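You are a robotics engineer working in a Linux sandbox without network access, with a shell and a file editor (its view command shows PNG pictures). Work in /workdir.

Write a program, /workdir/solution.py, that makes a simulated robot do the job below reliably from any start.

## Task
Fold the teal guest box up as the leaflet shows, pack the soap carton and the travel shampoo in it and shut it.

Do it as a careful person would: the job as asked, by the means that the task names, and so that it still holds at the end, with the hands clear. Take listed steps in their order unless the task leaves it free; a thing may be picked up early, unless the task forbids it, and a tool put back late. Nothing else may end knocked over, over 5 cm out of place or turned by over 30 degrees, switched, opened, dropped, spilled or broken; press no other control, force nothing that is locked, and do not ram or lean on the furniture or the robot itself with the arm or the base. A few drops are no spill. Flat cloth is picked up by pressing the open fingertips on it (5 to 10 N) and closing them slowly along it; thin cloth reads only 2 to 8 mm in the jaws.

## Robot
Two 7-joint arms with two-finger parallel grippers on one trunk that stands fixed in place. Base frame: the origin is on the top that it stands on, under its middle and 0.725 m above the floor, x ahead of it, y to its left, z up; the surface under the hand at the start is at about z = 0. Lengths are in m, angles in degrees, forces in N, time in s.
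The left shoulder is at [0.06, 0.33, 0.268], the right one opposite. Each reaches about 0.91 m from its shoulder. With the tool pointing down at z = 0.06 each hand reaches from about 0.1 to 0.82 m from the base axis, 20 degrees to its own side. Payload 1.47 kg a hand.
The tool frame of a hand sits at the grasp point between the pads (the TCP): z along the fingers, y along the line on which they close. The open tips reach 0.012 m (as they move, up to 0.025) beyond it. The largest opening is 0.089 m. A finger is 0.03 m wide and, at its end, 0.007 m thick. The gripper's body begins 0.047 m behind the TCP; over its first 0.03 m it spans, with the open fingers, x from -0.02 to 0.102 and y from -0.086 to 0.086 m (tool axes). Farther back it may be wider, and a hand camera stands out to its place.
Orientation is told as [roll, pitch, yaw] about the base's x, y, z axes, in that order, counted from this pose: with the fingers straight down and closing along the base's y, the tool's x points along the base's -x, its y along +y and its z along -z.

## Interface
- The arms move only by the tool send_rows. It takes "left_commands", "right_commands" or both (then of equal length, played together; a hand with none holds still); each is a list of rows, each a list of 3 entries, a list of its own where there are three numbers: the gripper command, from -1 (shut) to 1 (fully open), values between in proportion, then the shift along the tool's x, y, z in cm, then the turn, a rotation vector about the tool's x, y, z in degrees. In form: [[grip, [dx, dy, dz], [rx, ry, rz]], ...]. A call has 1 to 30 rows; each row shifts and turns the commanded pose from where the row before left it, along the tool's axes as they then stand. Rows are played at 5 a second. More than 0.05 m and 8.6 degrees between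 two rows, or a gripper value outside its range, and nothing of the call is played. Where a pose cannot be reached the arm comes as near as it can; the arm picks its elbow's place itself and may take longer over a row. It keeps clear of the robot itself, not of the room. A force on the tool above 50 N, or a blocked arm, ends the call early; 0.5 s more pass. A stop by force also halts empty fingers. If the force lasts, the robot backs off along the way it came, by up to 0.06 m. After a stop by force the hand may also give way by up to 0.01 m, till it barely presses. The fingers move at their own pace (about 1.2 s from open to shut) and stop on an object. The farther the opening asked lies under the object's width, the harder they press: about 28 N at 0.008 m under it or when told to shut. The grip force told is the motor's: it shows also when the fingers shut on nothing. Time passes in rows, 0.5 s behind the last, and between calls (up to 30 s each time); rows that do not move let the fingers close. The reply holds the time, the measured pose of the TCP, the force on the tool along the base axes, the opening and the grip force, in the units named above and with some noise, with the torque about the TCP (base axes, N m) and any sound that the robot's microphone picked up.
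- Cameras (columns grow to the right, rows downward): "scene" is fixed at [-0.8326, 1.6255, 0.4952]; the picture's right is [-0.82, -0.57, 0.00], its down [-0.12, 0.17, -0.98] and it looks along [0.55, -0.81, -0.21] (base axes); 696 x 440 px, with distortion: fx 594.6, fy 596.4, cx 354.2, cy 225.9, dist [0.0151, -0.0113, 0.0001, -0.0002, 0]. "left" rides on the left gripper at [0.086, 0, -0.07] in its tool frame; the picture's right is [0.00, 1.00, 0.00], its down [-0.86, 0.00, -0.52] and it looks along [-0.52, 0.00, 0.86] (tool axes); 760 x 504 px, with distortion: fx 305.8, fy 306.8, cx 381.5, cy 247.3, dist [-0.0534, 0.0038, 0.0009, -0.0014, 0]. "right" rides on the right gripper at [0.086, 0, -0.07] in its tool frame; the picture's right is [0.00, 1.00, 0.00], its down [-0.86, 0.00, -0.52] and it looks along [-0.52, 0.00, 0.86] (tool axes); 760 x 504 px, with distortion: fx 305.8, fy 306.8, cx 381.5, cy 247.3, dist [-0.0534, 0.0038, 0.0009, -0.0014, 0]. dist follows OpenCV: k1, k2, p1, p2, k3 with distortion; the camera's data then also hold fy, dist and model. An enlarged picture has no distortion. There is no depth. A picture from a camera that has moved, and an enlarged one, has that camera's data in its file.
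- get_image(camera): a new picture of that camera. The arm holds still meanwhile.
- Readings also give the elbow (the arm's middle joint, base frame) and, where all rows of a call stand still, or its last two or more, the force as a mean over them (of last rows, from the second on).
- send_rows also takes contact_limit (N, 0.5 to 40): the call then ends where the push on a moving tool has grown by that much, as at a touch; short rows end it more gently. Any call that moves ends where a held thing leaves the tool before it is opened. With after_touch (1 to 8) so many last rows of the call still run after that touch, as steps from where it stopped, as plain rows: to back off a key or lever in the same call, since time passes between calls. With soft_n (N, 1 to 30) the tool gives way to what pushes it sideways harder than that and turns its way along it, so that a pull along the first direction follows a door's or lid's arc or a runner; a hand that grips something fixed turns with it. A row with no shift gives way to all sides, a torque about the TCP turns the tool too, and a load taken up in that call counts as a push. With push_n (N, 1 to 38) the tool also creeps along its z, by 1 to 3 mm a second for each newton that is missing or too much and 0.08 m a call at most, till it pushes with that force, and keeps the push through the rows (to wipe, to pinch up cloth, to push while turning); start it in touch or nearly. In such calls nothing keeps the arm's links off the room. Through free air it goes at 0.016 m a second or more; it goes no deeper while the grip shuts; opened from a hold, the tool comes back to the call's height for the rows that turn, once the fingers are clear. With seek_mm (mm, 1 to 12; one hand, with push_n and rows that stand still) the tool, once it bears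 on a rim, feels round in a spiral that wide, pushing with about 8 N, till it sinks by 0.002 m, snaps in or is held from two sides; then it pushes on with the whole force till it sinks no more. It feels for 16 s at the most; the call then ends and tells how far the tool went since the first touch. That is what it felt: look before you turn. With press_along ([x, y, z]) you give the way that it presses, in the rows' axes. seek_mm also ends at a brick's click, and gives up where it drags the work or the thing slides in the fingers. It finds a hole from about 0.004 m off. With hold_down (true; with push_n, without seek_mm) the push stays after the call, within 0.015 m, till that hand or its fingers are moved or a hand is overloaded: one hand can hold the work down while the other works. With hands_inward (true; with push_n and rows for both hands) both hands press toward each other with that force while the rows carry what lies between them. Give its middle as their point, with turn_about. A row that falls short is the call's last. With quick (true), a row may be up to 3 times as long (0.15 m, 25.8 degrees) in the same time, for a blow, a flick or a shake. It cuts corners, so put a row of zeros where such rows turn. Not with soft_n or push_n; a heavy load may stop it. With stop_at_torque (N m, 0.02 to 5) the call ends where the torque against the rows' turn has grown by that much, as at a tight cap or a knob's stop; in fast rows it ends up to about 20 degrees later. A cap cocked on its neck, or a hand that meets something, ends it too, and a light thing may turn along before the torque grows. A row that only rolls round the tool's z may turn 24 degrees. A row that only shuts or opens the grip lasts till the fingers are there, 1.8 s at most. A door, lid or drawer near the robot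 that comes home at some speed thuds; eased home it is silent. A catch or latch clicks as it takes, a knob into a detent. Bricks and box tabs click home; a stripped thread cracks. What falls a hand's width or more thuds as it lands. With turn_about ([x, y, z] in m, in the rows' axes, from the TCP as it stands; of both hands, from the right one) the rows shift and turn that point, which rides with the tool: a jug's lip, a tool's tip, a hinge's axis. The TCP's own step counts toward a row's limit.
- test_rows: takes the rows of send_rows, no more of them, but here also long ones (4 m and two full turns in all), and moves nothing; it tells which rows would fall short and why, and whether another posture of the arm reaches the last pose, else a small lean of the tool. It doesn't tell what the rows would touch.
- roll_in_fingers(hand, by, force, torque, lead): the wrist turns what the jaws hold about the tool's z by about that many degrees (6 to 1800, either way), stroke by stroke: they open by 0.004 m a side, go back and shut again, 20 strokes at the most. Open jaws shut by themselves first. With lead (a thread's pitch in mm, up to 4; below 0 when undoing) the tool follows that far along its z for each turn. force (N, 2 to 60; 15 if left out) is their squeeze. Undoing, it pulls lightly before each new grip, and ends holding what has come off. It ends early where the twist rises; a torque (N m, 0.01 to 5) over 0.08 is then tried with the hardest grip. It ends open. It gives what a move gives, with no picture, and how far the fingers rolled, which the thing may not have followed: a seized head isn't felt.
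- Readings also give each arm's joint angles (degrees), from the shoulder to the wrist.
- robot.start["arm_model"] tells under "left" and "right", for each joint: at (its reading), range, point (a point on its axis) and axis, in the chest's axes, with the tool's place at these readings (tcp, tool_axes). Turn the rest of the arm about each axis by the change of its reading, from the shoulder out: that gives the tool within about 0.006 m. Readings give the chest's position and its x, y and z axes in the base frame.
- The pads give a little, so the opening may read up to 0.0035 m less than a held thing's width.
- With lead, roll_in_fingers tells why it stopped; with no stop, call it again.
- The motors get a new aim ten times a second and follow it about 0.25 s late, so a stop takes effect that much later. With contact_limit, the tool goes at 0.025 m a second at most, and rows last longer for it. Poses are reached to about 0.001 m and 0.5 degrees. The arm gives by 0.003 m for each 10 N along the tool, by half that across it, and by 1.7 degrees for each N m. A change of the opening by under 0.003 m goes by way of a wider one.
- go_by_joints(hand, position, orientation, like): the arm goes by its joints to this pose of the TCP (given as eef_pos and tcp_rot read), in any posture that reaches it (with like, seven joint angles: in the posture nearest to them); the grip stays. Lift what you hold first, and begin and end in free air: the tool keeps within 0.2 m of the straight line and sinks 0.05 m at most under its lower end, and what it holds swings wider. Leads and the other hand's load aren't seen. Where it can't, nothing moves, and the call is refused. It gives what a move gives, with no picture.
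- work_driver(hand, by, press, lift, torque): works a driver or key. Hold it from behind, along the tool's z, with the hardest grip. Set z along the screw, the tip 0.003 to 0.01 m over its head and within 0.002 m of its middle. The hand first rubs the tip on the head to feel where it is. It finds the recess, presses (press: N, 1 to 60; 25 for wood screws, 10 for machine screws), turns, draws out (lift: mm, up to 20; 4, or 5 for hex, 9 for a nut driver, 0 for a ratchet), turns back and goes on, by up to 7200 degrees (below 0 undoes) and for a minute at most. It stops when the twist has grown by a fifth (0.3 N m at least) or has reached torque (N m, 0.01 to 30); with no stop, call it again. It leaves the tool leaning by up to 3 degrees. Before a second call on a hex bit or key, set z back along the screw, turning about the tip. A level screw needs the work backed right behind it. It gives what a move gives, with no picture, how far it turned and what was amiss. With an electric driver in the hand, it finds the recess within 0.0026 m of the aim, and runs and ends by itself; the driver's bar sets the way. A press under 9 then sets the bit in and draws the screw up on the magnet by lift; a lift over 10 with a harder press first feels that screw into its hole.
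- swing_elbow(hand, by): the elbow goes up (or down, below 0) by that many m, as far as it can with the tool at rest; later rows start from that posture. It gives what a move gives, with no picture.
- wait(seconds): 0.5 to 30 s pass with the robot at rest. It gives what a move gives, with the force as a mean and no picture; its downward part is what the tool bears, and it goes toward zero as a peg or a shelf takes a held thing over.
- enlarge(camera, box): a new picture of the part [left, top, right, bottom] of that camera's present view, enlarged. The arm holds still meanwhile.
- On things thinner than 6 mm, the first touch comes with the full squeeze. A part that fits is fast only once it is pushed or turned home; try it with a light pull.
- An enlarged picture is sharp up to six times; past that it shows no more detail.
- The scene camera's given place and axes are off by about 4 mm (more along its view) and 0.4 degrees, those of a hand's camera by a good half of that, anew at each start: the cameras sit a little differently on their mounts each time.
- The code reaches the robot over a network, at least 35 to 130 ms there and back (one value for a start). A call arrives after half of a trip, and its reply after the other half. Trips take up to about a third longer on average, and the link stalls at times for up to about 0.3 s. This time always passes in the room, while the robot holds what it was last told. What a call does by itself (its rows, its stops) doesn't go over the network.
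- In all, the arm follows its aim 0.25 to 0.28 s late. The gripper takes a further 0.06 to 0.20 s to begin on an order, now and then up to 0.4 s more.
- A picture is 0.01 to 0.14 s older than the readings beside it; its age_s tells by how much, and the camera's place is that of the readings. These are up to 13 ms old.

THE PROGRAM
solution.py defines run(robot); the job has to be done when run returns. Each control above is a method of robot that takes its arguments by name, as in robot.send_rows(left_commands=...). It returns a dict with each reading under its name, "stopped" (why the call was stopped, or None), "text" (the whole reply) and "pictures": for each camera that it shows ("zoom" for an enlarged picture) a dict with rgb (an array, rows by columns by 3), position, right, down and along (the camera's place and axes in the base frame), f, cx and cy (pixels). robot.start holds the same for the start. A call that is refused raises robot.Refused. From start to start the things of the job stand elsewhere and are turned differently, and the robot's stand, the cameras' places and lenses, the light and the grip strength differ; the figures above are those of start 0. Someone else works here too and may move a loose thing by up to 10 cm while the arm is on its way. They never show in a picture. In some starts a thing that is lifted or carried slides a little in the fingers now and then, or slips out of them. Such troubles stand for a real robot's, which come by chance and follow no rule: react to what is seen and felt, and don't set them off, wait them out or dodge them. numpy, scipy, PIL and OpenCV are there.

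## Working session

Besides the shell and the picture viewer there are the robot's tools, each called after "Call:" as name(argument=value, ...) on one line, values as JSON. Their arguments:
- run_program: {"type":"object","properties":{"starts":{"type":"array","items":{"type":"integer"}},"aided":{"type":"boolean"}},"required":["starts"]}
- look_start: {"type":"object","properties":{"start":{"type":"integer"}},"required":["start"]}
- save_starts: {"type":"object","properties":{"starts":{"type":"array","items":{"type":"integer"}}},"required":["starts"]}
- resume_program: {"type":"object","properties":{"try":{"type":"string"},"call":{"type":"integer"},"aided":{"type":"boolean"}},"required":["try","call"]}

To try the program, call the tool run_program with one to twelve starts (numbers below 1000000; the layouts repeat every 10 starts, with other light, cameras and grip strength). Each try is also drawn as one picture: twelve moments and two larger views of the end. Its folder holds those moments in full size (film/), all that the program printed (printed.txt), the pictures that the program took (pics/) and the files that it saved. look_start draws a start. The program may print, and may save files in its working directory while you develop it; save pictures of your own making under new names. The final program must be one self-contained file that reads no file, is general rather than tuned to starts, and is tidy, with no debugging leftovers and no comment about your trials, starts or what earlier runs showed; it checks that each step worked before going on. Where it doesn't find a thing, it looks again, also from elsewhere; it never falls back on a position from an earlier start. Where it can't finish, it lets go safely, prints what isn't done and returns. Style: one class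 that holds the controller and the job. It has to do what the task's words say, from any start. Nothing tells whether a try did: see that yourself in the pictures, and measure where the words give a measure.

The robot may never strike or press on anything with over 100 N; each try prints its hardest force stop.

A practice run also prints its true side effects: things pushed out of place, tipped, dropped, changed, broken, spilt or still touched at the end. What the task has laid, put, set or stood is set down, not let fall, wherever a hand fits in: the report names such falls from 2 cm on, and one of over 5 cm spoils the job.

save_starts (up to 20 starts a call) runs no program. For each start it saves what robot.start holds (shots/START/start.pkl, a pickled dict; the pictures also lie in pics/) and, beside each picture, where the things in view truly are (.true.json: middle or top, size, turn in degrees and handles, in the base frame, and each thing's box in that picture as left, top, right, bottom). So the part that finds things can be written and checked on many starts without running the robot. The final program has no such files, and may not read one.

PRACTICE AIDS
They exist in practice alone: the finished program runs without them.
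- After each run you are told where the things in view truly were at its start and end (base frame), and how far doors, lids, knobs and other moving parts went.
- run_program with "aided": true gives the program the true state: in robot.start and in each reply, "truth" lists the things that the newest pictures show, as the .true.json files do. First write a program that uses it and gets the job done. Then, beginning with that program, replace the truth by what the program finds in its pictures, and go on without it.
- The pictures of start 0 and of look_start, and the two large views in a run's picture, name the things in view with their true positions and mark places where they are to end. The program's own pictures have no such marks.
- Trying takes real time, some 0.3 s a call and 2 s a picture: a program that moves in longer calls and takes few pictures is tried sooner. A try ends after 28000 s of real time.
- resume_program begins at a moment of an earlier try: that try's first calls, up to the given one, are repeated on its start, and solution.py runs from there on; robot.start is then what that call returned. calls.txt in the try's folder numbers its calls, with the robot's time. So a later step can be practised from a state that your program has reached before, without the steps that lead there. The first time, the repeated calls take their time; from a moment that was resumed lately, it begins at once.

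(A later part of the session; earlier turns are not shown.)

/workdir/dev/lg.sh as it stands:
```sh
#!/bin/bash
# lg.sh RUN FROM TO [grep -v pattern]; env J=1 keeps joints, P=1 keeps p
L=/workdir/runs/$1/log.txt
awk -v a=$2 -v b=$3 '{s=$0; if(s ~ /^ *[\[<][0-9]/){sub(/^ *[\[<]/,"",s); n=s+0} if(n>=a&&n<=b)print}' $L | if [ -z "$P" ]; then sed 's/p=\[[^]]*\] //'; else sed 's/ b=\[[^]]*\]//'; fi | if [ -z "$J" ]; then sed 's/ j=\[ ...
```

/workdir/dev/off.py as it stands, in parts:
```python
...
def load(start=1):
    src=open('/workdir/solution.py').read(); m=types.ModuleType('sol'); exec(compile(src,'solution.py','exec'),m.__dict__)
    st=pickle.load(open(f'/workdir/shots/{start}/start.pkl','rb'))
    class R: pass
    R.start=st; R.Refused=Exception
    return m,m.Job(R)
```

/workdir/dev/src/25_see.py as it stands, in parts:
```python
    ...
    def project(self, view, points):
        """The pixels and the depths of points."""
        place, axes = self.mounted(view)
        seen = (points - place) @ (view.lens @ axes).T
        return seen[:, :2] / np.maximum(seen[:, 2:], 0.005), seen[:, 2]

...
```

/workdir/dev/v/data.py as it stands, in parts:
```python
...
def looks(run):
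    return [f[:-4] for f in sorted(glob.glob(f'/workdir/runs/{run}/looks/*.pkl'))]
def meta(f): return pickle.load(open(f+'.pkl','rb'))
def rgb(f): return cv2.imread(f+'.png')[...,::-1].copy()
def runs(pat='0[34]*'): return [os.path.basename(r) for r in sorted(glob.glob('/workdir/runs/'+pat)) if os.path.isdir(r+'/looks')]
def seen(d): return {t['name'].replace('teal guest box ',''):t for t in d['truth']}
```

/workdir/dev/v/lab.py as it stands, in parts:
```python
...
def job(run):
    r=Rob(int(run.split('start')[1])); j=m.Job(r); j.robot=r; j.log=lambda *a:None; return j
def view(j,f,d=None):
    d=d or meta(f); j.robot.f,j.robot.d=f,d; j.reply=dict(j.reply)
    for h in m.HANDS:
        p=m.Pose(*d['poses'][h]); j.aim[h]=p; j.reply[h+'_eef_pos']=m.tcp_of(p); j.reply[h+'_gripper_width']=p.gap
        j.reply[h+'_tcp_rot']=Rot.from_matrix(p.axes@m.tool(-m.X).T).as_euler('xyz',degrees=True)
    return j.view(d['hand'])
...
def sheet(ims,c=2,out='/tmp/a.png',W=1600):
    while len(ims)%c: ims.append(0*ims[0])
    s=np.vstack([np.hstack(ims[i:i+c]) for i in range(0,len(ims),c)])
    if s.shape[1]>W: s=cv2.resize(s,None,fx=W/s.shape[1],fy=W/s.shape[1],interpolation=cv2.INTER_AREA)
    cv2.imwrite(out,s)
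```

```bash
cd /workdir/dev; cat src/90_dbg.py e.py build.py fake.py; cat v/data.py v/lab.py v/surv.py v/track.py
```

```text
    # ---- dev only
    def dbg_init(self):
        import time, pickle
        np.set_printoptions(precision=4, suppress=True, linewidth=200)
        self.t0 = time.time(); self.shots = []; self.truth = {}; self.verbose = True
        self.scene = self.robot.start.get('pictures', {}).get('scene'); self.press = ''
        job = self
        class Count:
            def __init__(s, r): s.r = r; s.start = r.start; s.Refused = r.Refused; s.n = 0
            def __getattr__(s, k):
                f = getattr(s.r, k)
                def g(**kw):
                    s.n += 1; r = f(**kw); job.note(r); return r
                return g
        self.robot = Count(self.robot); self.note(self.robot.start)
    def note(self, r):
        if 'clock' not in r: return
        for t in r.get('truth', []): self.truth[t['name'].replace('teal guest box ', '')] = t
        for l in r.get('text', '').split('\n'):
            if l.startswith('hardest press') and l != self.press: self.press = l; print('!!!!', l)
    def dbg_row(self, paths, options):
        import time, sys
        f = sys._getframe(1); names = []
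        while f and len(names) < 3:
            if f.f_code.co_name not in ('play', 'move', '<lambda>', 'run'): names.append(f.f_code.co_name)
            f = f.f_back
            if f and f.f_code.co_name == 'run': break
        for h in paths:
            m = self.measured(h, self.aim[h].gap); e = 1000 * (m.tip - self.aim[h].tip)
            ea = np.degrees(np.linalg.norm(Rotation.from_matrix(m.axes.T @ self.aim[h].axes).as_rotvec()))
            loc = '' if self.centre is None else np.round(1000 * self.axes.T @ (m.tip - self.centre), 1)
            c = self.crowding(h, self.joints(h))
            o = OTHER[h]; fo = self.force(o); fo = f" O={fo.round().astype(int)}" if len(paths) == 1 and np.linalg.norm(fo) > 2.5 else ''
            self.log(f"[{self.robot.n} {self.reply['clock']:.0f}s] {'<'.join(names)} {h[0]} p={m.tip.round(3)} b={loc} e={e.round(1)}/{ea:.0f} F={self.reply[h+'_ft_force']} w={1000*self.width(h):.1f}" + fo
                  + (f" CROWD{c.argmax()}={c.max():.3f}" if c.max() > 0.004 and c.argmax() < 9 else '') + f" j={self.joints(h).round().astype(int)}" , (self.reply['stopped'] or '').replace('the force on the tool changed by as much as was asked', 'touch').split(';')[0].split('(the read')[0][11:90],
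                  *[l for l in self.reply['text'].split('\n') if any(w in l for w in ('sound', 'short', 'heard', 'click'))])
    def log(self, *a):
        t = ' '.join(str(x) for x in a)
        with open('log.txt', 'a') as f: f.write(t + '\n')
        if '<test' not in t and ('blocked' in t or 'short' in t or 'its limit' in t or 'click' in t): print(t[:50], t[-70:])
    def true_box(self):
        if FAKE: return
        t = self.truth['teal guest box']; self.set_frame(t['centre'], t['yaw'])
        for k, n in (('soap', 'soap carton'), ('shampoo', 'travel shampoo')):
            if n in self.truth: self.items[k] = np.array(self.truth[n]['centre']), self.truth[n]['yaw']
        names = {'front wall': 'front', 'back wall': 'back', 'lid': 'lid', 'tuck flap': 'tuck'}
        for w, s in (('left', -1), ('right', 1)):
            for a, b in (('front ear',) * 2, ('back ear',) * 2, ('outer wall', 'outer'), ('wall top', 'rim'), ('inner wall', 'inner'), ('lid wing', 'wing')): names[w + ' ' + a] = (b, s)
        for n, k in names.items():
            if n in self.truth: self.folds[k] = self.truth[n]['now']
    def look(self, hand):
        import sys
        f = sys._getframe(1); tag = f.f_code.co_name
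        if tag in ('check_box', 'check_item', 'overview'): tag += '<' + f.f_back.f_code.co_name
        self.peek(tag, hand); self.true_box()
    def peek(self, tag, cam):
        import pickle, os
        r = self.robot.get_image(camera=cam); c = dict(r['pictures'][cam]); rgb = c.pop('rgb')
        os.makedirs('looks', exist_ok=True)
        cv2.imwrite(f'looks/{self.robot.n:03d}.png', rgb[..., ::-1], [cv2.IMWRITE_PNG_COMPRESSION, 1])
        pickle.dump(dict(tag=tag, hand=cam, cam=c, truth=r.get('truth'), known=dict(self.truth), centre=self.centre, axes=self.axes, folds=dict(self.folds), items=dict(self.items),
                         poses={h: tuple(self.measured(h)) for h in HANDS}, joints={h: self.joints(h) for h in HANDS}), open(f'looks/{self.robot.n:03d}.pkl', 'wb'))
        self.angles(r, tag)
    def angles(self, r, tag=''):
        o = []
        for t in sorted(r.get('truth', []), key=lambda t: t['name']):
            n = t['name'].split()
            if 'now' in t and abs(t['now']) > 1.5: o.append(''.join(w[0] for w in n[3:]).upper() + ('g' if n[-1] == 'wing' else '') + f"={t['now']:.0f}")
            if t['name'] == 'teal guest box': o.insert(0, f"box={t['centre']} yaw={t['yaw']} tilt={t['tilt']}")
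        self.log(f'   <{self.robot.n}> {tag}:', ' '.join(o))
import os, re, sys, traceback
def variants(j, start):
    global CLOSING
    top, loose, j.tuck_top, j.tuck_in, j.lid_in = {
        7: (89, 8, 100, 106, 92), 17: (92, 8, 108, 110, 94), 27: (86, 7, 100, 102, 92), 37: (89, 10, 92, 106, 95),
        2: (89, 8, 100, 110, 95), 22: (92, 9, 105, 106, 92)}.get(start, (89, 8, 100, 106, 93))
    j.rim_plan = top, loose / 1000
    if os.environ.get('CLOSING'): CLOSING = eval(os.environ['CLOSING'])
def run(robot):
    m = re.search(r'start(\d+)', os.getcwd()); start = int(m[1]) if m else 0
    CREASES['front'] = (166, 76, 100)
    CREASES['front ear'] = (168, 70, 100); CREASES['wing'] = (166, 75, 100); CREASES['back ear'] = (161, 78, 100)
    CREASES['inner'] = (97, 30, 80)
    j = Job(robot); j.true_box(); variants(j, start)
    try:
        for what, f in j.steps():
            f(); j.log('   <%d> DONE' % j.robot.n, what); last = what
    except Exception as e:
        j.log(traceback.format_exc()); print('FAILED', what, j.robot.n, repr(e))
#!/usr/bin/env python3
"""build.py main.py : dev build;  build.py --final : final build"""
import sys,glob,os
os.chdir('/workdir')
final=sys.argv[1]=='--final'
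out=''
for f in sorted(glob.glob('dev/src/[0-8]*.py')): out+=open(f).read()
if final:
    out=''.join(l for l in out.splitlines(True) if not l.rstrip().endswith('#dbg'))
    out=out.rstrip('\n')+'\n\n\ndef run(robot):\n    Job(robot).do()\n'
else:
    out+=open('dev/src/90_dbg.py').read()+'\nFAKE = False\n'+open(sys.argv[1]).read()
open('solution.py','w').write(out); compile(out,'solution.py','exec'); print(len(out.splitlines()),'lines')
"""Kinematic stand-in: runs solution.py on predictions only; reports crowding, hand clearance."""
import pickle,sys,types,os,json,glob,time,numpy as np
from scipy.spatial.transform import Rotation as Rot
def truth(start):
    seen={}
    for f in glob.glob(f'/workdir/shots/{start}/pics/*.true.json'):
        d=json.load(open(f))
        for t in d.get('things',d): seen[t['name']]=t
    seen.setdefault('travel shampoo',dict(centre=[0.084,-0.207,0.011],yaw=169.))
    return seen
# hand outline boxes in tool frame from the shut tip: (x0,x1,y,z0,z1)
def hand_points(pose,m):
    g=pose.gap/2; t=m.tcp_of(pose); P=[]
    for x0,x1,y,z0,z1 in ((-15,15,1000*g+12,-17,20),(-15,15,52+760*g,-52,-37),(-21,21,50,-90,-52),(-37,37,45,-150,-90),(75,110,25,-102,-62),(-58,-35,22,-122,-75),(-43,43,43,-290,-150)):
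        for x in np.linspace(x0,x1,4):
            for yy in np.linspace(-y,y,6):
                for z in np.linspace(z0,z1,3 if z1-z0<70 else 7):
                    k=min(1,y/np.hypot(x,yy)) if z1<=-90 and x0==-x1 else 1; P.append((x*k,yy*k,z))
    return t+np.array(P)/1000@pose.axes.T
class Fake:
    Refused=type('Refused',(Exception,),{})
    def __init__(s,start,m):
        s.start=pickle.load(open(f'/workdir/shots/{start}/start.pkl','rb')); s.m=m; s.t=0; s.k=None; s.notes={}
        s.k=m.Job(s); s.q={h:s.k.joints(h) for h in m.HANDS}; s.p={h:s.k.measured(h) for h in m.HANDS}; s.w={h:s.p[h].gap for h in m.HANDS}
    def where(s):
        f=sys._getframe(); n=[]
        while f:
            if f.f_code.co_filename=='solution.py' and f.f_code.co_name not in('play','move','g','run','once','repeat','<lambda>','crease_till_it_stays','by_joints'): n.append(f.f_code.co_name)
            f=f.f_back
        return '<'.join(n[:3])
    def note(s,k,v):
        k=(s.where(),k); s.notes[k]=max(s.notes.get(k,-9),v)
    def check(s,h):
        c=s.k.crowding(h,s.q[h])
        if c.max()>0.008: s.note(f'{h[0]} crowd{c.argmax()}',c.max())
        e=np.linalg.norm(s.k.chain(h,s.q[h])[0]-s.m.tcp_of(s.p[h]))
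        if e>0.004: s.note(f'{h[0]} miss',e)
        if np.linalg.norm(s.p['left'].tip-s.p['right'].tip)<0.3:
            from scipy.spatial import cKDTree
            d=cKDTree(hand_points(s.p['left'],s.m)).query(hand_points(s.p['right'],s.m))[0].min()
            if d<0.016: s.note('hands -dist',-d)
    def reply(s,stopped=None):
        r=dict(s.start); r['stopped']=stopped; r['text']='heard: click' if 'press_rim' in s.where() else ''; r['clock']=s.t
        for h in s.m.HANDS:
            r[h+'_eef_pos']=s.m.tcp_of(s.p[h]); r[h+'_tcp_rot']=Rot.from_matrix(s.p[h].axes@s.m.tool(-s.m.X).T).as_euler('xyz',degrees=True)
            w=s.p[h].gap; r[h+'_gripper_width']=0.002 if w<0.001 else w+0.008 if w in(0.042,0.032) or abs(w-0.042)<1e-6 or abs(w-0.032)<1e-6 else w
            r[h+'_joint angles']=s.q[h]; r[h+'_ft_force']=np.zeros(3)
        if s.where().startswith('hold_down'):
            for h in s.m.HANDS: r[h+'_ft_force']=np.array([0,0,16.])
        if 'press_against' in s.where():
            f=sys._getframe()
            while f.f_code.co_name!='press_against': f=f.f_back
            if f.f_locals['gone']>0.006: r[f.f_locals['hand']+'_ft_force']=-7*f.f_locals['direction']
        return r
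    def send_rows(s,**kw):
        n=max(len(kw.get(h+'_commands',[])) for h in s.m.HANDS); assert 1<=n<=30
        for i in range(n):
            for h in s.m.HANDS:
                if h+'_commands' in kw:
                    g,d,r=kw[h+'_commands'][i]; assert np.linalg.norm(d)<=5 and np.linalg.norm(r)<=8.6,(d,r,s.where())
                    p=s.p[h]; tcp=s.m.tcp_of(p)+p.axes@np.array(d)/100; ax=p.axes@Rot.from_rotvec(r,degrees=True).as_matrix(); gap=(g+1)/2*s.m.OPEN
                    s.p[h]=s.m.Pose(tcp+ax[:,2]*s.m.finger_length(gap),ax,gap); s.q[h]=s.k.solve(h,s.q[h],s.p[h],3); s.check(h)
        s.t+=0.2*n+0.65; return s.reply()
    def swing_elbow(s,hand,by):
        s.q[hand]=s.k.best_posture(hand,[s.p[hand],s.m.lifted(s.p[hand],0.1)])[1]; s.t+=2; return s.reply()
    def test_rows(s,**kw): return {'text':'ok'}
    def go_by_joints(s,hand,position,orientation,like):
        ax=Rot.from_euler('xyz',orientation,degrees=True).as_matrix()@s.m.tool(-s.m.X); gap=s.p[hand].gap; z0=s.p[hand].tip[2]
        goal=s.m.Pose(np.array(position)+ax[:,2]*s.m.finger_length(gap),ax,gap); q1=s.k.solve(hand,np.array(like),goal,6); q0=s.q[hand]
        for a in np.linspace(0,1,8)[1:]:
            s.q[hand]=q0+a*(q1-q0); t,f,_,_=s.k.chain(hand,s.q[hand]); s.p[hand]=s.m.Pose(t+f[:,2]*s.m.finger_length(gap),f,gap); s.check(hand)
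            dip=min(z0,goal.tip[2])-s.p[hand].tip[2]
            if dip>0.012: s.note(hand[0]+' dip',dip)
        s.p[hand]=goal; s.t+=1+np.abs(q1-q0).max()/50; return s.reply()
def go(start):
    m=types.ModuleType('sol'); exec(compile(open('/workdir/solution.py').read(),'solution.py','exec'),m.__dict__); m.FAKE=True
    m.Job.peek=lambda *a:None; m.Job.look=lambda *a:None; m.CREASES['inner']=(97,30,80)
    os.makedirs(f'/tmp/fake{start}',exist_ok=True); os.chdir(f'/tmp/fake{start}'); open('log.txt','w')
    r=Fake(start,m); j=m.Job(r); m.variants(j,start); T=truth(start); j.set_frame(T['teal guest box']['centre'],T['teal guest box']['yaw'])
    j.items={k:(np.array(T[n]['centre']),T[n]['yaw']) for k,n in(('soap','soap carton'),('shampoo','travel shampoo'))}
    if hasattr(j,'survey_poses'): j.survey=lambda:None
    out=[]
    steps=j.steps()
    if os.environ.get('LID'):
        j.survey(); j.set_frame((0.29,j.work_y),90); j.folds.update({k:90. for k in j.folds if k!='floor'}); j.folds.update({'front':84.,'back':84.,'lid':-39.,'tuck':0.,('wing',1):0.,('wing',-1):0.}); steps=steps[-2:]
    for what,f in steps:
        t0=time.process_time()
        try: f()
        except m.GiveUp as e: print('GIVEUP',what,e); break
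        out.append(f'{r.t:.0f}')
    print(f'== {start} t=',' '.join(out),'calls',j.robot.n)
    print('  ',' '.join(l.strip() for l in open('log.txt') if '<carry' in l[:12] or '<pick' in l[:12]), 'drags',sum('touch_down<drag' in l for l in open('log.txt')))
    for (w,k),v in r.notes.items():
        if abs(v)>float(os.environ.get('TH',0.012)) or 'hands' in k: print('    ',w,k,f'{v:.3f}')
if __name__=='__main__':
    for a in sys.argv[1:]: go(int(a))
import pickle,glob,cv2,numpy as np,os
def looks(run):
    return [f[:-4] for f in sorted(glob.glob(f'/workdir/runs/{run}/looks/*.pkl'))]
def meta(f): return pickle.load(open(f+'.pkl','rb'))
def rgb(f): return cv2.imread(f+'.png')[...,::-1].copy()
def runs(pat='0[34]*'): return [os.path.basename(r) for r in sorted(glob.glob('/workdir/runs/'+pat)) if os.path.isdir(r+'/looks')]
def seen(d): return {t['name'].replace('teal guest box ',''):t for t in d['truth']}
import sys,types,time; sys.path[:0]=['/workdir/dev/v','/workdir/dev']
from data import *
from scipy.spatial.transform import Rotation as Rot
cv2.setNumThreads(1)
np.set_printoptions(precision=1,suppress=True,linewidth=220)
m=types.ModuleType('sol'); exec(compile(open('/workdir/solution.py').read(),'solution.py','exec'),m.__dict__)
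NAMES={'front wall':'front','back wall':'back','lid':'lid','tuck flap':'tuck'}
for w,s in(('left',-1),('right',1)):
    for a,b in(('front ear',)*2,('back ear',)*2,('outer wall','outer'),('wall top','rim'),('inner wall','inner'),('lid wing','wing')): NAMES[w+' '+a]=(b,s)
def short(k): return k[0].upper()+k[1] if isinstance(k,str) else ''.join(w[0] for w in k[0].split())+'+-'[k[1]<0]
class Rob:
    Refused=Exception
    def __init__(s,start): s.start=pickle.load(open(f'/workdir/shots/{start%10}/start.pkl','rb'))
    def get_image(s,camera): return {'pictures':{camera:dict(s.d['cam'],rgb=rgb(s.f))}}
def job(run):
    r=Rob(int(run.split('start')[1])); j=m.Job(r); j.robot=r; j.log=lambda *a:None; return j
def view(j,f,d=None):
    d=d or meta(f); j.robot.f,j.robot.d=f,d; j.reply=dict(j.reply)
    for h in m.HANDS:
        p=m.Pose(*d['poses'][h]); j.aim[h]=p; j.reply[h+'_eef_pos']=m.tcp_of(p); j.reply[h+'_gripper_width']=p.gap
        j.reply[h+'_tcp_rot']=Rot.from_matrix(p.axes@m.tool(-m.X).T).as_euler('xyz',degrees=True)
    return j.view(d['hand'])
def truth(d):
    K=d['known']; t=K['teal guest box']; folds=dict.fromkeys(m.BLANK,0.0); folds.update({k:K[n]['now'] for n,k in NAMES.items() if n in K})
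    yaw=t['yaw']; S=seen(d)
    return np.r_[t['centre'][:2],yaw],folds,{k for n,k in NAMES.items() if n in S}
def set_truth(j,d):
    p,j.folds,_=truth(d); j.set_frame(p,p[2])
def overlay(j,f,v,zoom=2,reach=6):
    d=meta(f); c=d['cam']; im=cv2.undistort(rgb(f),v.lens,np.array(c['dist']))[...,::-1].copy()
    im[v.hidden]=(im[v.hidden]*0.7+[60,0,40]).astype(np.uint8)
    im=cv2.resize(im,None,fx=zoom,fy=zoom,interpolation=cv2.INTER_CUBIC); got={}
    def tr(fr,ev,arg):
        if fr.f_code.co_name=='match_edges':
            def loc(fr,ev,arg):
                if ev=='return': got.update(fr.f_locals)
                return loc
            return loc
    sys.settrace(tr); off=j.match_edges(v,reach)[0]; sys.settrace(None)
    for p,a,o,s in zip(got['pixels'],got['across'],off,got['outermost']):
        q=tuple(np.int32(((p+.5)*zoom-.5)*16))
        cv2.circle(im,q,24,(0,0,255) if np.isnan(o) else (0,255,255) if s else (255,0,255),-1,cv2.LINE_AA,4)
        if not np.isnan(o): cv2.line(im,q,tuple(np.int32(((p+a*o*4+.5)*zoom-.5)*16)),(255,255,255),1,cv2.LINE_AA,4)
    cv2.putText(im,f.split('/')[-3]+' '+f[-3:]+' '+d['tag'],(5,22),0,0.7,(0,0,255),2)
    return im
def sheet(ims,c=2,out='/tmp/a.png',W=1600):
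    while len(ims)%c: ims.append(0*ims[0])
    s=np.vstack([np.hstack(ims[i:i+c]) for i in range(0,len(ims),c)])
    if s.shape[1]>W: s=cv2.resize(s,None,fx=W/s.shape[1],fy=W/s.shape[1],interpolation=cv2.INTER_AREA)
    cv2.imwrite(out,s)
import sys; sys.path[:0]=['/workdir/dev/v']
from lab import *
from multiprocessing import Pool
def one(r):
    j=job(r); F=[f for f in looks(r) if meta(f)['tag']=='survey']
    if not F: return
    V=[view(j,f) for f in F]
    j.search_box(V,[np.array([x,y,a]) for x in (0.1,0.2) for y in np.arange(-.3,.31,.075) for a in range(-180,180,20)],6)
    q=j.fit_box(V,np.r_[.02,.02,10,np.full(17,1e-3)],1.0); T=truth(meta(F[-1]))[0]; e=j.place()-T; e[2]=m.wrap(e[2])
    res=[]
    return r,q,e,j.mounts,res,len(V)
if __name__=='__main__':
    seen_=set(); R=[]
    for r in runs()[::-1]:
        if r.split('_')[1] not in seen_: seen_.add(r.split('_')[1]); R.append(r)
    out=[o for o in Pool(2).map(one,R) if o]
    for r,q,e,mo,_,n in out: print(f'{r:12s} {n} {q[0]:.2f} {q[1]:4d}',e*[1000,1000,1],mo['left']*1000,mo['right']*1000)
    E=np.array([o[2] for o in out])*[1000,1000,1]; print('mean',E.mean(0),'sd',E.std(0))
    pickle.dump({o[0].split('_')[1]:o[3] for o in out},open('/tmp/mounts.pkl','wb'))
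import sys; sys.path[:0]=['/workdir/dev/v']
from lab import *
from multiprocessing import Pool
PEEK={'survey','pushed','swept','raised','clamped','bent','beside','outer up','shut','pulled','pressed','tuck','ajar','bending','entered','released'}
def prep(j,r,f,d,prev):
    j.mounts=pickle.load(open('/tmp/mounts.pkl','rb'))[r.split('_')[1]]
    j.centre,j.axes,j.folds=d['centre'].copy(),d['axes'],dict(d['folds'])
    before=truth(prev)[1]; before={k:before[k] if abs(before[k]-j.folds[k])>1e-6 else j.folds[k] for k in before}
    j.locked=[s for s in(1,-1) if before['inner',s]>80 and before['rim',s]>80 and before['outer',s]>80]
    for k in j.folds:
        if not isinstance(k,str) and k[1] in j.locked and k[0] in('outer','rim','inner'): j.folds[k]=before[k]=90.
    return before
def one(r):
    j=job(r); out=[]; prev=None
    for f in looks(r):
        d=meta(f)
        if d['tag'] in PEEK:
            if d['tag']=='survey': prev=d
            continue
        before=prep(j,r,f,d,prev); prev=d; prior=dict(j.folds); p0=j.place()
        t=time.process_time(); q=j.follow_box([view(j,f,d)],before); t=time.process_time()-t
        T,F,S=truth(d); e=j.place()-T; e[2]=m.wrap(e[2]); e[:2]=1000*m.turn(m.Z,-T[2])[:2,:2]@e[:2]
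        out.append(dict(f=f,tag=d['tag'],q=q,e=e,t=t,fe={k:(j.folds[k]-F[k],prior[k]-F[k]) for k in S},changed=[k for k in prior if prior[k]!=before[k]],moved=1000*np.linalg.norm((p0-T)[:2]),boxseen='teal guest box' in seen(d)))
    return out
def report(out):
    tags={}
    for o in out: tags.setdefault(o['tag'],[]).append(o)
    for t,O in tags.items():
        E=np.array([o['e'] for o in O if o['boxseen']]); 
        if not len(E): continue
        A=abs(E); q=np.array([o['q'] for o in O])
        print(f"{t[:24]:24s} n={len(O):3d} mean",np.median(E,0),'p90',np.percentile(A,90,axis=0),'max',A.max(0),f"share {np.median(q[:,0]):.2f}/{q[:,0].min():.2f} n {np.median(q[:,1]):.0f}/{q[:,1].min():.0f} t={np.mean([o['t'] for o in O]):.2f}")
        ks={}
        for o in O:
            for k,(a,b) in o['fe'].items(): ks.setdefault(m.kind(k),[]).append((abs(a),abs(b)))
        print('      ',' '.join(f"{k}:{np.percentile(np.array(v)[:,0],90):.0f}/{np.max(np.array(v)[:,0]):.0f}({np.percentile(np.array(v)[:,1],90):.0f})" for k,v in ks.items() if np.max(v)>3))
if __name__=='__main__':
    R=sum((runs(a+'*') for a in sys.argv[1:]),[])
    out=sum(Pool(2).map(one,R,1),[]); pickle.dump(out,open('/tmp/track.pkl','wb')); report(out)
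```

```bash
cd /workdir/dev; python3 build.py e.py; cat > v/it0.py <<'EOF'
import sys; sys.path[:0]=['/workdir/dev/v']
from lab import *
ims=[]
for r in runs('040*')[:11]:
    for f in looks(r):
        d=meta(f)
        if d['tag'].startswith('check_item') and 'travel shampoo' in seen(d):
            j=job(r); v=view(j,f,d); t=seen(d)['travel shampoo']; p,dep=j.project(v,np.array([t['centre']]))
            if dep[0]<0.25:
                im=cv2.undistort(rgb(f),v.lens,np.array(d['cam']['dist']))[...,::-1]
                x,y=p[0].astype(int); x=np.clip(x,130,630); y=np.clip(y,130,374)
                c=cv2.resize(im[y-130:y+130,x-130:x+130],(400,400)); cv2.putText(c,r[4:]+' '+f[-3:],(5,20),0,.6,(0,0,255),2); ims.append(c); print(r,f[-3:],t['centre'],t['yaw'],t.get('tilt'),t.get('size'))
sheet(ims[:12],4)
EOF
python3 v/it0.py
```

```text
040_start1 402 [0.102, 0.669, 0.011] 112.0 0 [0.103, 0.042, 0.022]
040_start17 013 [0.242, 0.413, 0.011] 156.0 0 [0.103, 0.042, 0.022]
040_start17 275 [0.242, 0.413, 0.011] 156.0 0 [0.103, 0.042, 0.022]
040_start17 296 [0.242, 0.413, 0.011] 156.0 0 [0.103, 0.042, 0.022]
040_start17 313 [0.289, 0.346, 0.011] -90.0 0 [0.103, 0.042, 0.022]
040_start2 377 [0.163, 0.458, 0.011] -7.0 0 [0.103, 0.042, 0.022]
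040_start2 399 [0.163, 0.458, 0.011] -7.0 0 [0.103, 0.042, 0.022]
040_start2 413 [0.289, 0.325, 0.011] 90.0 0 [0.103, 0.042, 0.022]
040_start22 320 [0.163, 0.458, 0.011] -7.0 0 [0.103, 0.042, 0.022]
040_start22 342 [0.163, 0.458, 0.011] -7.0 0 [0.103, 0.042, 0.022]
040_start22 357 [0.29, 0.326, 0.011] 90.0 0 [0.103, 0.042, 0.022]
040_start27 014 [0.242, 0.413, 0.011] 156.0 0 [0.103, 0.042, 0.022]
040_start27 285 [0.242, 0.413, 0.011] 156.0 0 [0.103, 0.042, 0.022]
040_start27 305 [0.242, 0.413, 0.011] 156.0 0 [0.103, 0.042, 0.022]
040_start27 322 [0.289, 0.346, 0.011] -90.0 0 [0.103, 0.042, 0.022]
040_start3 039 [0.166, -0.51, 0.011] -158.0 0 [0.103, 0.042, 0.022]
040_start3 363 [0.166, -0.51, 0.011] -158.0 0 [0.103, 0.042, 0.022]
040_start3 380 [0.166, -0.51, 0.011] -158.0 0 [0.103, 0.042, 0.022]
040_start37 015 [0.242, 0.413, 0.011] 156.0 0 [0.103, 0.042, 0.022]
040_start37 272 [0.242, 0.413, 0.011] 156.0 0 [0.103, 0.042, 0.022]
040_start37 292 [0.242, 0.413, 0.011] 156.0 0 [0.103, 0.042, 0.022]
040_start37 308 [0.29, 0.346, 0.011] -90.0 0 [0.103, 0.042, 0.022]
040_start4 050 [0.084, -0.207, 0.011] 169.0 0 [0.103, 0.042, 0.022]
040_start6 352 [0.064, -0.527, 0.011] 125.0 0 [0.103, 0.042, 0.022]
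040_start6 369 [0.289, -0.345, 0.011] 90.0 0 [0.103, 0.042, 0.022]
040_start7 015 [0.242, 0.413, 0.011] 156.0 0 [0.103, 0.042, 0.022]
040_start7 298 [0.242, 0.413, 0.011] 156.0 0 [0.103, 0.042, 0.022]
040_start7 319 [0.242, 0.413, 0.011] 156.0 0 [0.103, 0.042, 0.022]
040_start7 336 [0.289, 0.345, 0.011] -90.0 0 [0.103, 0.042, 0.022]Traceback (most recent call last):
  File "/workdir/dev/build.py", line 12, in <module>
    out+=open('dev/src/90_dbg.py').read()+'\nFAKE = False\n'+open(sys.argv[1]).read()
                                                             ~~~~^^^^^^^^^^^^^
FileNotFoundError: [Errno 2] No such file or directory: 'e.py'
```

View /tmp/a.png

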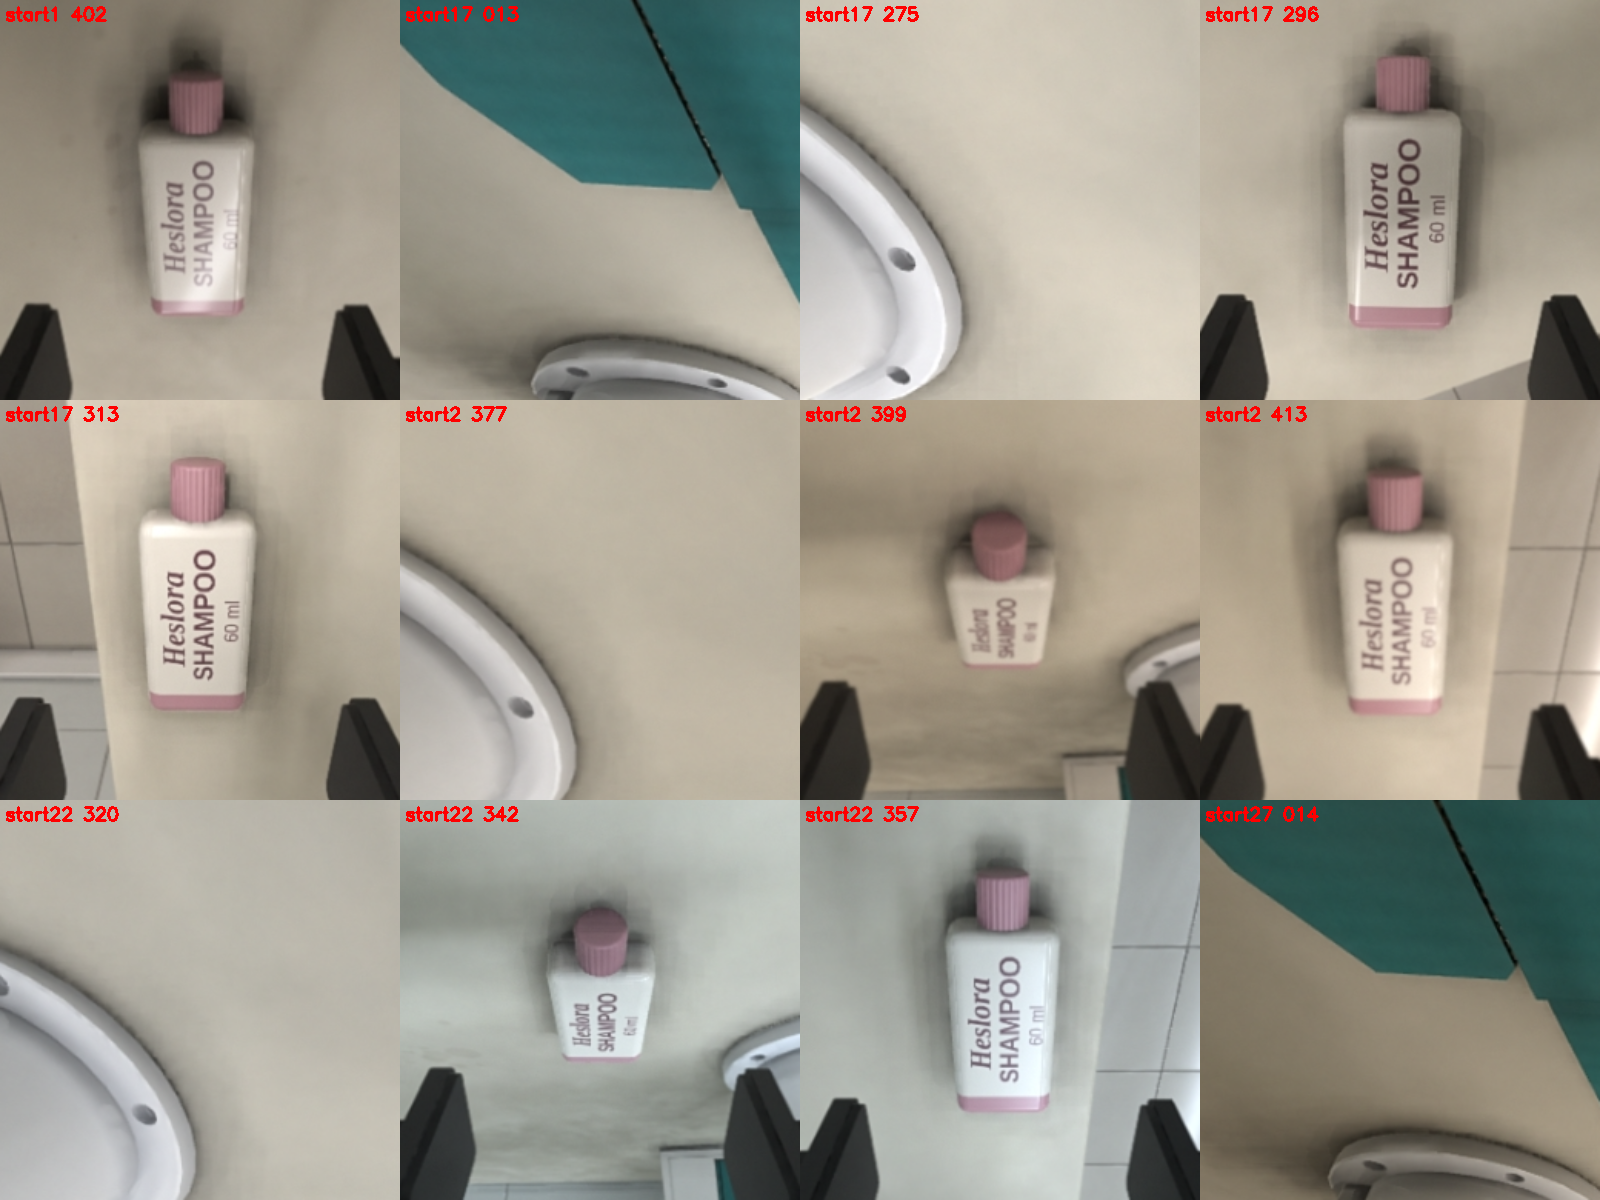

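```bash
cd /workdir; python3 dev/build.py dev/e.py; grep -h "Trying again" runs/03[4-9]_*/printed.txt runs/040_*/printed.txt | sort | uniq -c | sort -rn; grep -l "is not where\|not in the fingers" runs/03[4-9]_*/printed.txt runs/040_*/printed.txt | tr '\n' ' '; ls runs/040_start2; cat > dev/v/mv.py <<'EOF'
import sys; sys.path[:0]=['/workdir/dev/v']
from data import *
for r in runs():
    prev=None
    for f in looks(r):
        d=meta(f); K=d['known']
        if prev and (d['tag'].startswith('check') or d['tag']=='survey' or d['tag']=='held'):
            for n,k in (('teal guest box',None),('soap carton','soap'),('travel shampoo','shampoo')):
                if n not in seen(d): continue
                if k is None: c=d['centre']; y=np.degrees(np.arctan2(d['axes'][1,0],d['axes'][0,0]))
                elif k in d['items'] and d['tag']!='held': c,y=d['items'][k]
                else: continue
                e=np.linalg.norm((np.array(K[n]['centre'])-c)[:2])
                if e>0.012: print(r,f[-3:],d['tag'],n,round(e,3),round(K[n]['yaw']-y))
        prev=d
EOF
python3 dev/v/mv.py | head -60
```

```text
1652 lines
      5 Trying again: the right arm finds no way.
      5 Trying again: the left arm did not get where it was sent.
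      4 Trying again: the right arm did not get where it was sent.
      3 Trying again: the tabs of a side wall did not click home.
      3 Trying again: the soap is not in the fingers.
      3 Trying again: the shampoo is not where it was.
      3 Trying again: the box is not where it was.
      2 Trying again: the soap is not where it was.
      1 Trying again: the fingers missed the card.
runs/034_start0/printed.txt runs/034_start1/printed.txt runs/034_start17/printed.txt runs/034_start27/printed.txt runs/034_start3/printed.txt runs/034_start6/printed.txt runs/034_start7/printed.txt runs/034_start9/printed.txt runs/038_start1/printed.txt runs/038_start22/printed.txt runs/039_start4/printed.txt runs/040_start2/printed.txt runs/040_start4/printed.txt runs/040_start9/printed.txt calls.txt
film.png
log.txt
looks
printed.txt
solution.py
034_start0 377 check_box<pinch teal guest box 0.057 0
034_start1 299 check_box<pinch teal guest box 0.058 0
034_start17 251 check_box<pinch teal guest box 0.023 -1
034_start27 256 check_box<pinch teal guest box 0.062 0
034_start3 401 check_item<pick travel shampoo 0.074 2
034_start3 413 check_item<pick travel shampoo 0.077 22
034_start6 282 check_box<pinch teal guest box 0.058 0
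034_start7 281 check_box<pinch teal guest box 0.059 0
034_start9 280 check_box<pinch teal guest box 0.027 -1
038_start1 045 check_item<pick soap carton 0.05 -1
038_start22 035 check_item<pick soap carton 0.089 43
039_start4 092 check_item<pick travel shampoo 0.19 -61
040_start2 029 check_item<pick soap carton 0.024 9
040_start4 420 check_box<pinch teal guest box 0.035 3
040_start9 314 check_box<pinch teal guest box 0.036 3
040_start9 321 check_box<pinch teal guest box 0.026 -2
```

```bash
cd /workdir/dev; cp -r src src_pre41; python3 - <<'EOF'
from ed import *
print(open('ed.py').read())
EOF
grep -n "soap is not in" -B1 -A1 ../runs/0[34]*/printed.txt | cut -c1-200 | head -20
```

```text
import glob
def find(a):
    fs=[f for f in sorted(glob.glob('/workdir/dev/src/*.py')) if a in open(f).read()]
    assert len(fs)==1,(fs,a[:80]); return fs[0]
def sub(a,b):
    f=find(a); s=open(f).read(); assert s.count(a)==1,(f,s.count(a),a[:80]); open(f,'w').write(s.replace(a,b))
def between(a,b,new):
    """replace from start of a up to (not including) b; b=None -> end of file"""
    f=find(a); s=open(f).read(); i=s.index(a); j=len(s) if b is None else s.index(b,i+1); open(f,'w').write(s[:i]+new+s[j:])

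../runs/038_start1/printed.txt:1:Trying again: the soap is not in the fingers.
../runs/038_start1/printed.txt-2-Trying again: the soap is not where it was.
--
../runs/038_start22/printed.txt:1:Trying again: the soap is not in the fingers.
../runs/038_start22/printed.txt-2-Trying again: the soap is not where it was.
--
../runs/040_start2/printed.txt:1:Trying again: the soap is not in the fingers.
../runs/040_start2/printed.txt-2-[137 231s] press_against<lever<fold_flap l p=[0.20 2] row 3 (right hand): the force on the tool passed its limit at 53 N 
```

```bash
cd /workdir; W=170 dev/lg.sh 038_start22 14 40 | cut -c1-190; echo; W=170 dev/lg.sh 040_start2 14 32 | cut -c1-190
```

```text
14 by_joints<travel<survey l b=[318.6 -255.6 259.8] e=[-0.4 -0. -0.2]/0 F=[-0.7,-0.3,1.7] w=89.0 
 <15> survey: box=[0.145,0.098,0.001] yaw=108.0 tilt=0
 <15> DONE find the box,the soap and the shampoo
 <way soap ('right',1,0) -0.095
 <way soap ('right',-1,0) -0.095
 <way soap ('right',1,15) -1.196
 <test right [0.166 -0.148 0.084] every row is in reach
 <test right [0.165 -0.169 0.007] every row is in reach
 <way soap ('right',1,-15) 0.003
 <pick soap right 1 -15
18 travel<pick r b=[-270.8 -64.2 209.1] e=[-0.3 0.2 -0.9]/0 F=[0.0,-0.6,0.4] w=78.0 
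 <route right [0.001]
19 by_joints<travel<pick r b=[-241.1 56.7 100.2] e=[-0.2 -0.5 0.2]/0 F=[-0.7,-0.3,0.1] w=78.0 CROWD0=0.014 
20 travel<pick r b=[-242.2 57. 83.9] e=[-0.1 -1.6 -0.2]/0 F=[0.4,0.0,-0.2] w=78.0 CROWD0=0.005 
 <21> check_item<pick: box=[0.145,0.098,0.001] yaw=108.0 tilt=0
22 pick<clear_place r b=[-260. 64.6 6.7] e=[-1.1 -0.2 -0.2]/0 F=[0.0,-0.2,1.0] w=78.0 
23 set_gap<pick r b=[-261.2 63.6 6.4] e=[0.2 -1.1 -0.5]/0 F=[0.0,0.3,-1.3] w=52.2 
24 pick<clear_place r b=[-250.6 61.3 55.5] e=[-1.2 -0.6 -0.]/0 F=[0.5,0.1,-1.5] w=52.2 CROWD0=0.020 
25 rise<travel<set_down r b=[-250.3 60.7 59.7] e=[-0.7 -0.1 -0.3]/0 F=[-0.2,0.2,-0.9] w=52.2 CROWD0=0.022 
 <route right [0.001]
 <refused right [0.2895 -0.345 0.06] it found no way there; nothing moved
27 by_joints<travel<set_down r b=[-392. -21.3 180.7] e=[-3.6 31.8 -19.3]/14 F=[0.3,-0.7,0.0] w=41.6 CROWD0=0.008 ght hand): the held thing left the tool heard: thud
28 by_joints<travel<set_down r b=[-465.7 0. 60.6] e=[-0.6 0.1 0.6]/0 F=[0.2,-0.1,-0.3] w=41.6 
29 rise<recover r b=[-466.2 -0.3 99.5] e=[0.4 -0.3 -0.5]/0 F=[0.9,-0.8,-0.3] w=41.6 
 <way soap ('right',1,0) -0.095
 <way soap ('right',-1,0) -0.095
 <way soap ('right',1,15) -1.196
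 <test right [0.166 -0.148 0.084] every row is in reach
 <test right [0.165 -0.169 0.007] every row is in reach
 <way soap ('right',1,-15) 0.003
 <pick soap right 1 -15
32 travel<pick r b=[-465.7 -0.7 99.8] e=[0.6 0.2 -0.2]/0 F=[-0.2,-0.2,-0.5] w=78.0 
 <route right [0.001]
33 by_joints<travel<pick r b=[-240.9 56.4 99.9] e=[0.1 -0.2 -0.1]/0 F=[0.3,0.3,0.1] w=78.0 CROWD0=0.013 
34 travel<pick r b=[-240.6 56.6 85.2] e=[-0.2 -0. 1.1]/0 F=[0.4,0.5,0.1] w=78.0 
 <35> check_item<pick: box=[0.145,0.098,0.001] yaw=108.0 tilt=0
36 rise<recover r b=[-240.1 56.7 99.4] e=[-0.3 0.5 -0.6]/0 F=[0.0,-0.4,0.3] w=78.0 CROWD0=0.013 
 <test right [0.249 -0.199 0.091] every row is in reach
 <test right [0.249 -0.199 0.011] every row is in reach
 <way soap ('right',1,0) 0.01
 <pick soap right 1 0
 <route right [0.001]
39 by_joints<travel<pick r b=[-315. -7.3 100.2] e=[0.3 -0.4 0.2]/0 F=[-0.1,-0.3,-0.3] w=78.0 
40 travel<pick r b=[-314.7 -6.8 91.1] e=[-0.2 -0.2 0.1]/0 F=[0.4,0.8,-0.2] w=78.0 

16 travel<pick r b=[-271.3 -64.1 209.8] e=[-0.2 -0.2 -0.2]/0 F=[-0.1,-0.2,0.1] w=78.0 
 <route right [0.001]
17 by_joints<travel<pick r b=[-240.5 56.9 100.2] e=[-0.5 -0. 0.2]/0 F=[0.3,1.0,-0.7] w=78.0 CROWD0=0.014 
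18 travel<pick r b=[-241.1 56.3 84.7] e=[0.3 -0.4 0.5]/0 F=[0.5,-0.8,0.2] w=78.0 CROWD0=0.004 
 <19> check_item<pick: box=[0.145,0.098,0.001] yaw=108.0 tilt=0
20 pick<clear_place r b=[-259.5 63.8 7.9] e=[-0.5 0.5 1.]/1 F=[-3.2,0.1,4.5] w=80.9 
21 set_gap<pick r b=[-259.9 63.8 6.9] e=[-0.4 0.1 0.1]/0 F=[-2.6,-1.0,3.6] w=45.9 
22 pick<clear_place r b=[-250.3 60.3 55.8] e=[-0.3 -0.1 0.2]/0 F=[0.1,0.0,-0.9] w=42.8 CROWD0=0.019 
23 rise<recover r b=[-251.3 59.8 100.1] e=[0.8 -0.8 0.1]/0 F=[-0.1,0.2,-1.2] w=42.8 CROWD0=0.047 
 <way soap ('right',1,0) -0.095
 <way soap ('right',-1,0) -0.095
 <way soap ('right',1,15) -1.195
 <test right [0.166 -0.148 0.084] every row is in reach
 <test right [0.165 -0.169 0.007] every row is in reach
 <way soap ('right',1,-15) 0.003
 <pick soap right 1 -15
26 travel<pick r b=[-250.2 60. 100.4] e=[0.2 0.2 0.4]/0 F=[0.3,0.3,-0.7] w=77.9 CROWD0=0.044 
 <route right [0.001]
27 by_joints<travel<pick r b=[-240.9 56.3 100.2] e=[0.1 -0.2 0.2]/0 F=[0.1,0.6,0.5] w=77.9 CROWD0=0.013 
28 travel<pick r b=[-241.2 56.8 83.8] e=[-0.2 -0.6 -0.4]/0 F=[-0.7,-0.1,-0.9] w=77.9 CROWD0=0.004 
 <29> check_item<pick: box=[0.145,0.098,0.001] yaw=108.0 tilt=0
30 pick<clear_place r b=[-273.9 83.5 6.6] e=[-0.7 -0.3 -0.3]/0 F=[-0.5,0.0,0.0] w=77.9 CROWD1=0.014 
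31 set_gap<pick r b=[-274.4 83. 6.8] e=[-0.2 -0.7 -0.1]/0 F=[-0.1,0.3,0.3] w=52.3 CROWD0=0.024 
32 pick<clear_place r b=[-264.1 80.7 55.5] e=[0.1 -0.3 -0.]/0 F=[-0.5,1.2,-1.2] w=52.3 CROWD0=0.071 
```

```bash
cd /workdir/dev; cat > v/acc.py <<'EOF'
import pickle,sys,numpy as np
np.set_printoptions(precision=1,suppress=True,linewidth=220)
out=pickle.load(open('/tmp/track.pkl','rb')); tags={}
for o in out: tags.setdefault(o['tag'],[]).append(o)
for t,O in tags.items():
    ok=[o for o in O if o['q'][0]>=0.55 and o['q'][1]>=20]; rej=[o for o in O if not(o['q'][0]>=0.55 and o['q'][1]>=20)]
    A=abs(np.array([o['e'] for o in ok if o['boxseen']] or [[0,0,0]]))
    print(f'{t[:26]:26s} n={len(O):3d} rej={len(rej):2d} max',A.max(0),' '.join(f"{o['f'].split('/')[-3][9:]}:{o['f'][-3:]}({o['q'][0]:.2f},{o['q'][1]},mv{o['moved']:.0f})" for o in rej[:7]))
EOF
time python3 v/track.py 040 > /tmp/tr.txt; python3 v/acc.py
```

```text
check_item<pick            n= 38 rej=24 max [2.9 2.6 0.7] 1:387(0.00,0,mv0) 1:402(0.00,0,mv0) 17:275(0.00,0,mv0) 17:296(0.89,8,mv0) 17:313(0.00,0,mv0) 2:377(0.00,0,mv0) 2:399(0.00,0,mv0)
held                       n= 37 rej=16 max [1.7 1.6 0.6] 17:019(0.00,0,mv0) 17:304(0.00,0,mv0) 2:037(0.00,0,mv0) 2:405(0.46,22,mv0) 22:029(0.00,0,mv0) 22:349(0.52,24,mv0) 27:020(0.00,0,mv0)
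set_down                   n= 37 rej=12 max [4.2 2.  0.7] 17:024(0.00,0,mv0) 17:309(0.00,0,mv0) 2:041(0.00,0,mv0) 22:033(0.00,0,mv0) 27:024(0.00,0,mv0) 27:318(0.00,0,mv0) 37:025(0.00,0,mv0)
check_box<drag             n=  4 rej= 0 max [0.6 1.3 0.4] 
drag                       n=  4 rej= 0 max [0.5 1.5 0.3] 
check_box<fold_flap        n= 61 rej= 0 max [2.  2.7 0.7] 
fold_flap                  n= 61 rej= 0 max [2.3 2.2 0.8] 
check_box<pinch            n= 86 rej= 6 max [1.9 2.7 0.6] 2:458(0.00,0,mv0) 4:366(0.26,16,mv9) 4:414(0.24,12,mv8) 4:420(0.29,46,mv35) 9:308(0.24,16,mv7) 9:314(0.33,39,mv36)
carry                      n= 16 rej= 0 max [1.3 2.  0.6] 
sweep_front_ear            n= 22 rej= 0 max [1.5 1.7 0.5] 
crease_rim                 n= 22 rej= 0 max [2.1 1.5 0.7] 
lock_side                  n= 24 rej= 5 max [1.7 4.  0.8] 4:359(0.22,13,mv1) 4:392(0.19,10,mv5) 4:407(0.21,11,mv1) 9:283(0.34,27,mv4) 9:299(0.21,14,mv3)
lock_walls                 n=  9 rej= 0 max [1.6 1.8 0.7] 
overview<crease_lid_flaps  n=  9 rej= 0 max [1.4 2.  0.7] 
sweep_wing                 n= 18 rej= 0 max [1.8 1.7 0.6] 
crease_lid_flaps           n=  9 rej= 0 max [1.4 1.8 0.5] 
check_box<shut_lid         n=  9 rej= 0 max [1.7 1.7 0.5] 
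shut_lid                   n= 27 rej= 0 max [1.4 2.  0.4] 
real	0m29.969s
user	0m51.473s
sys	0m3.321s
```

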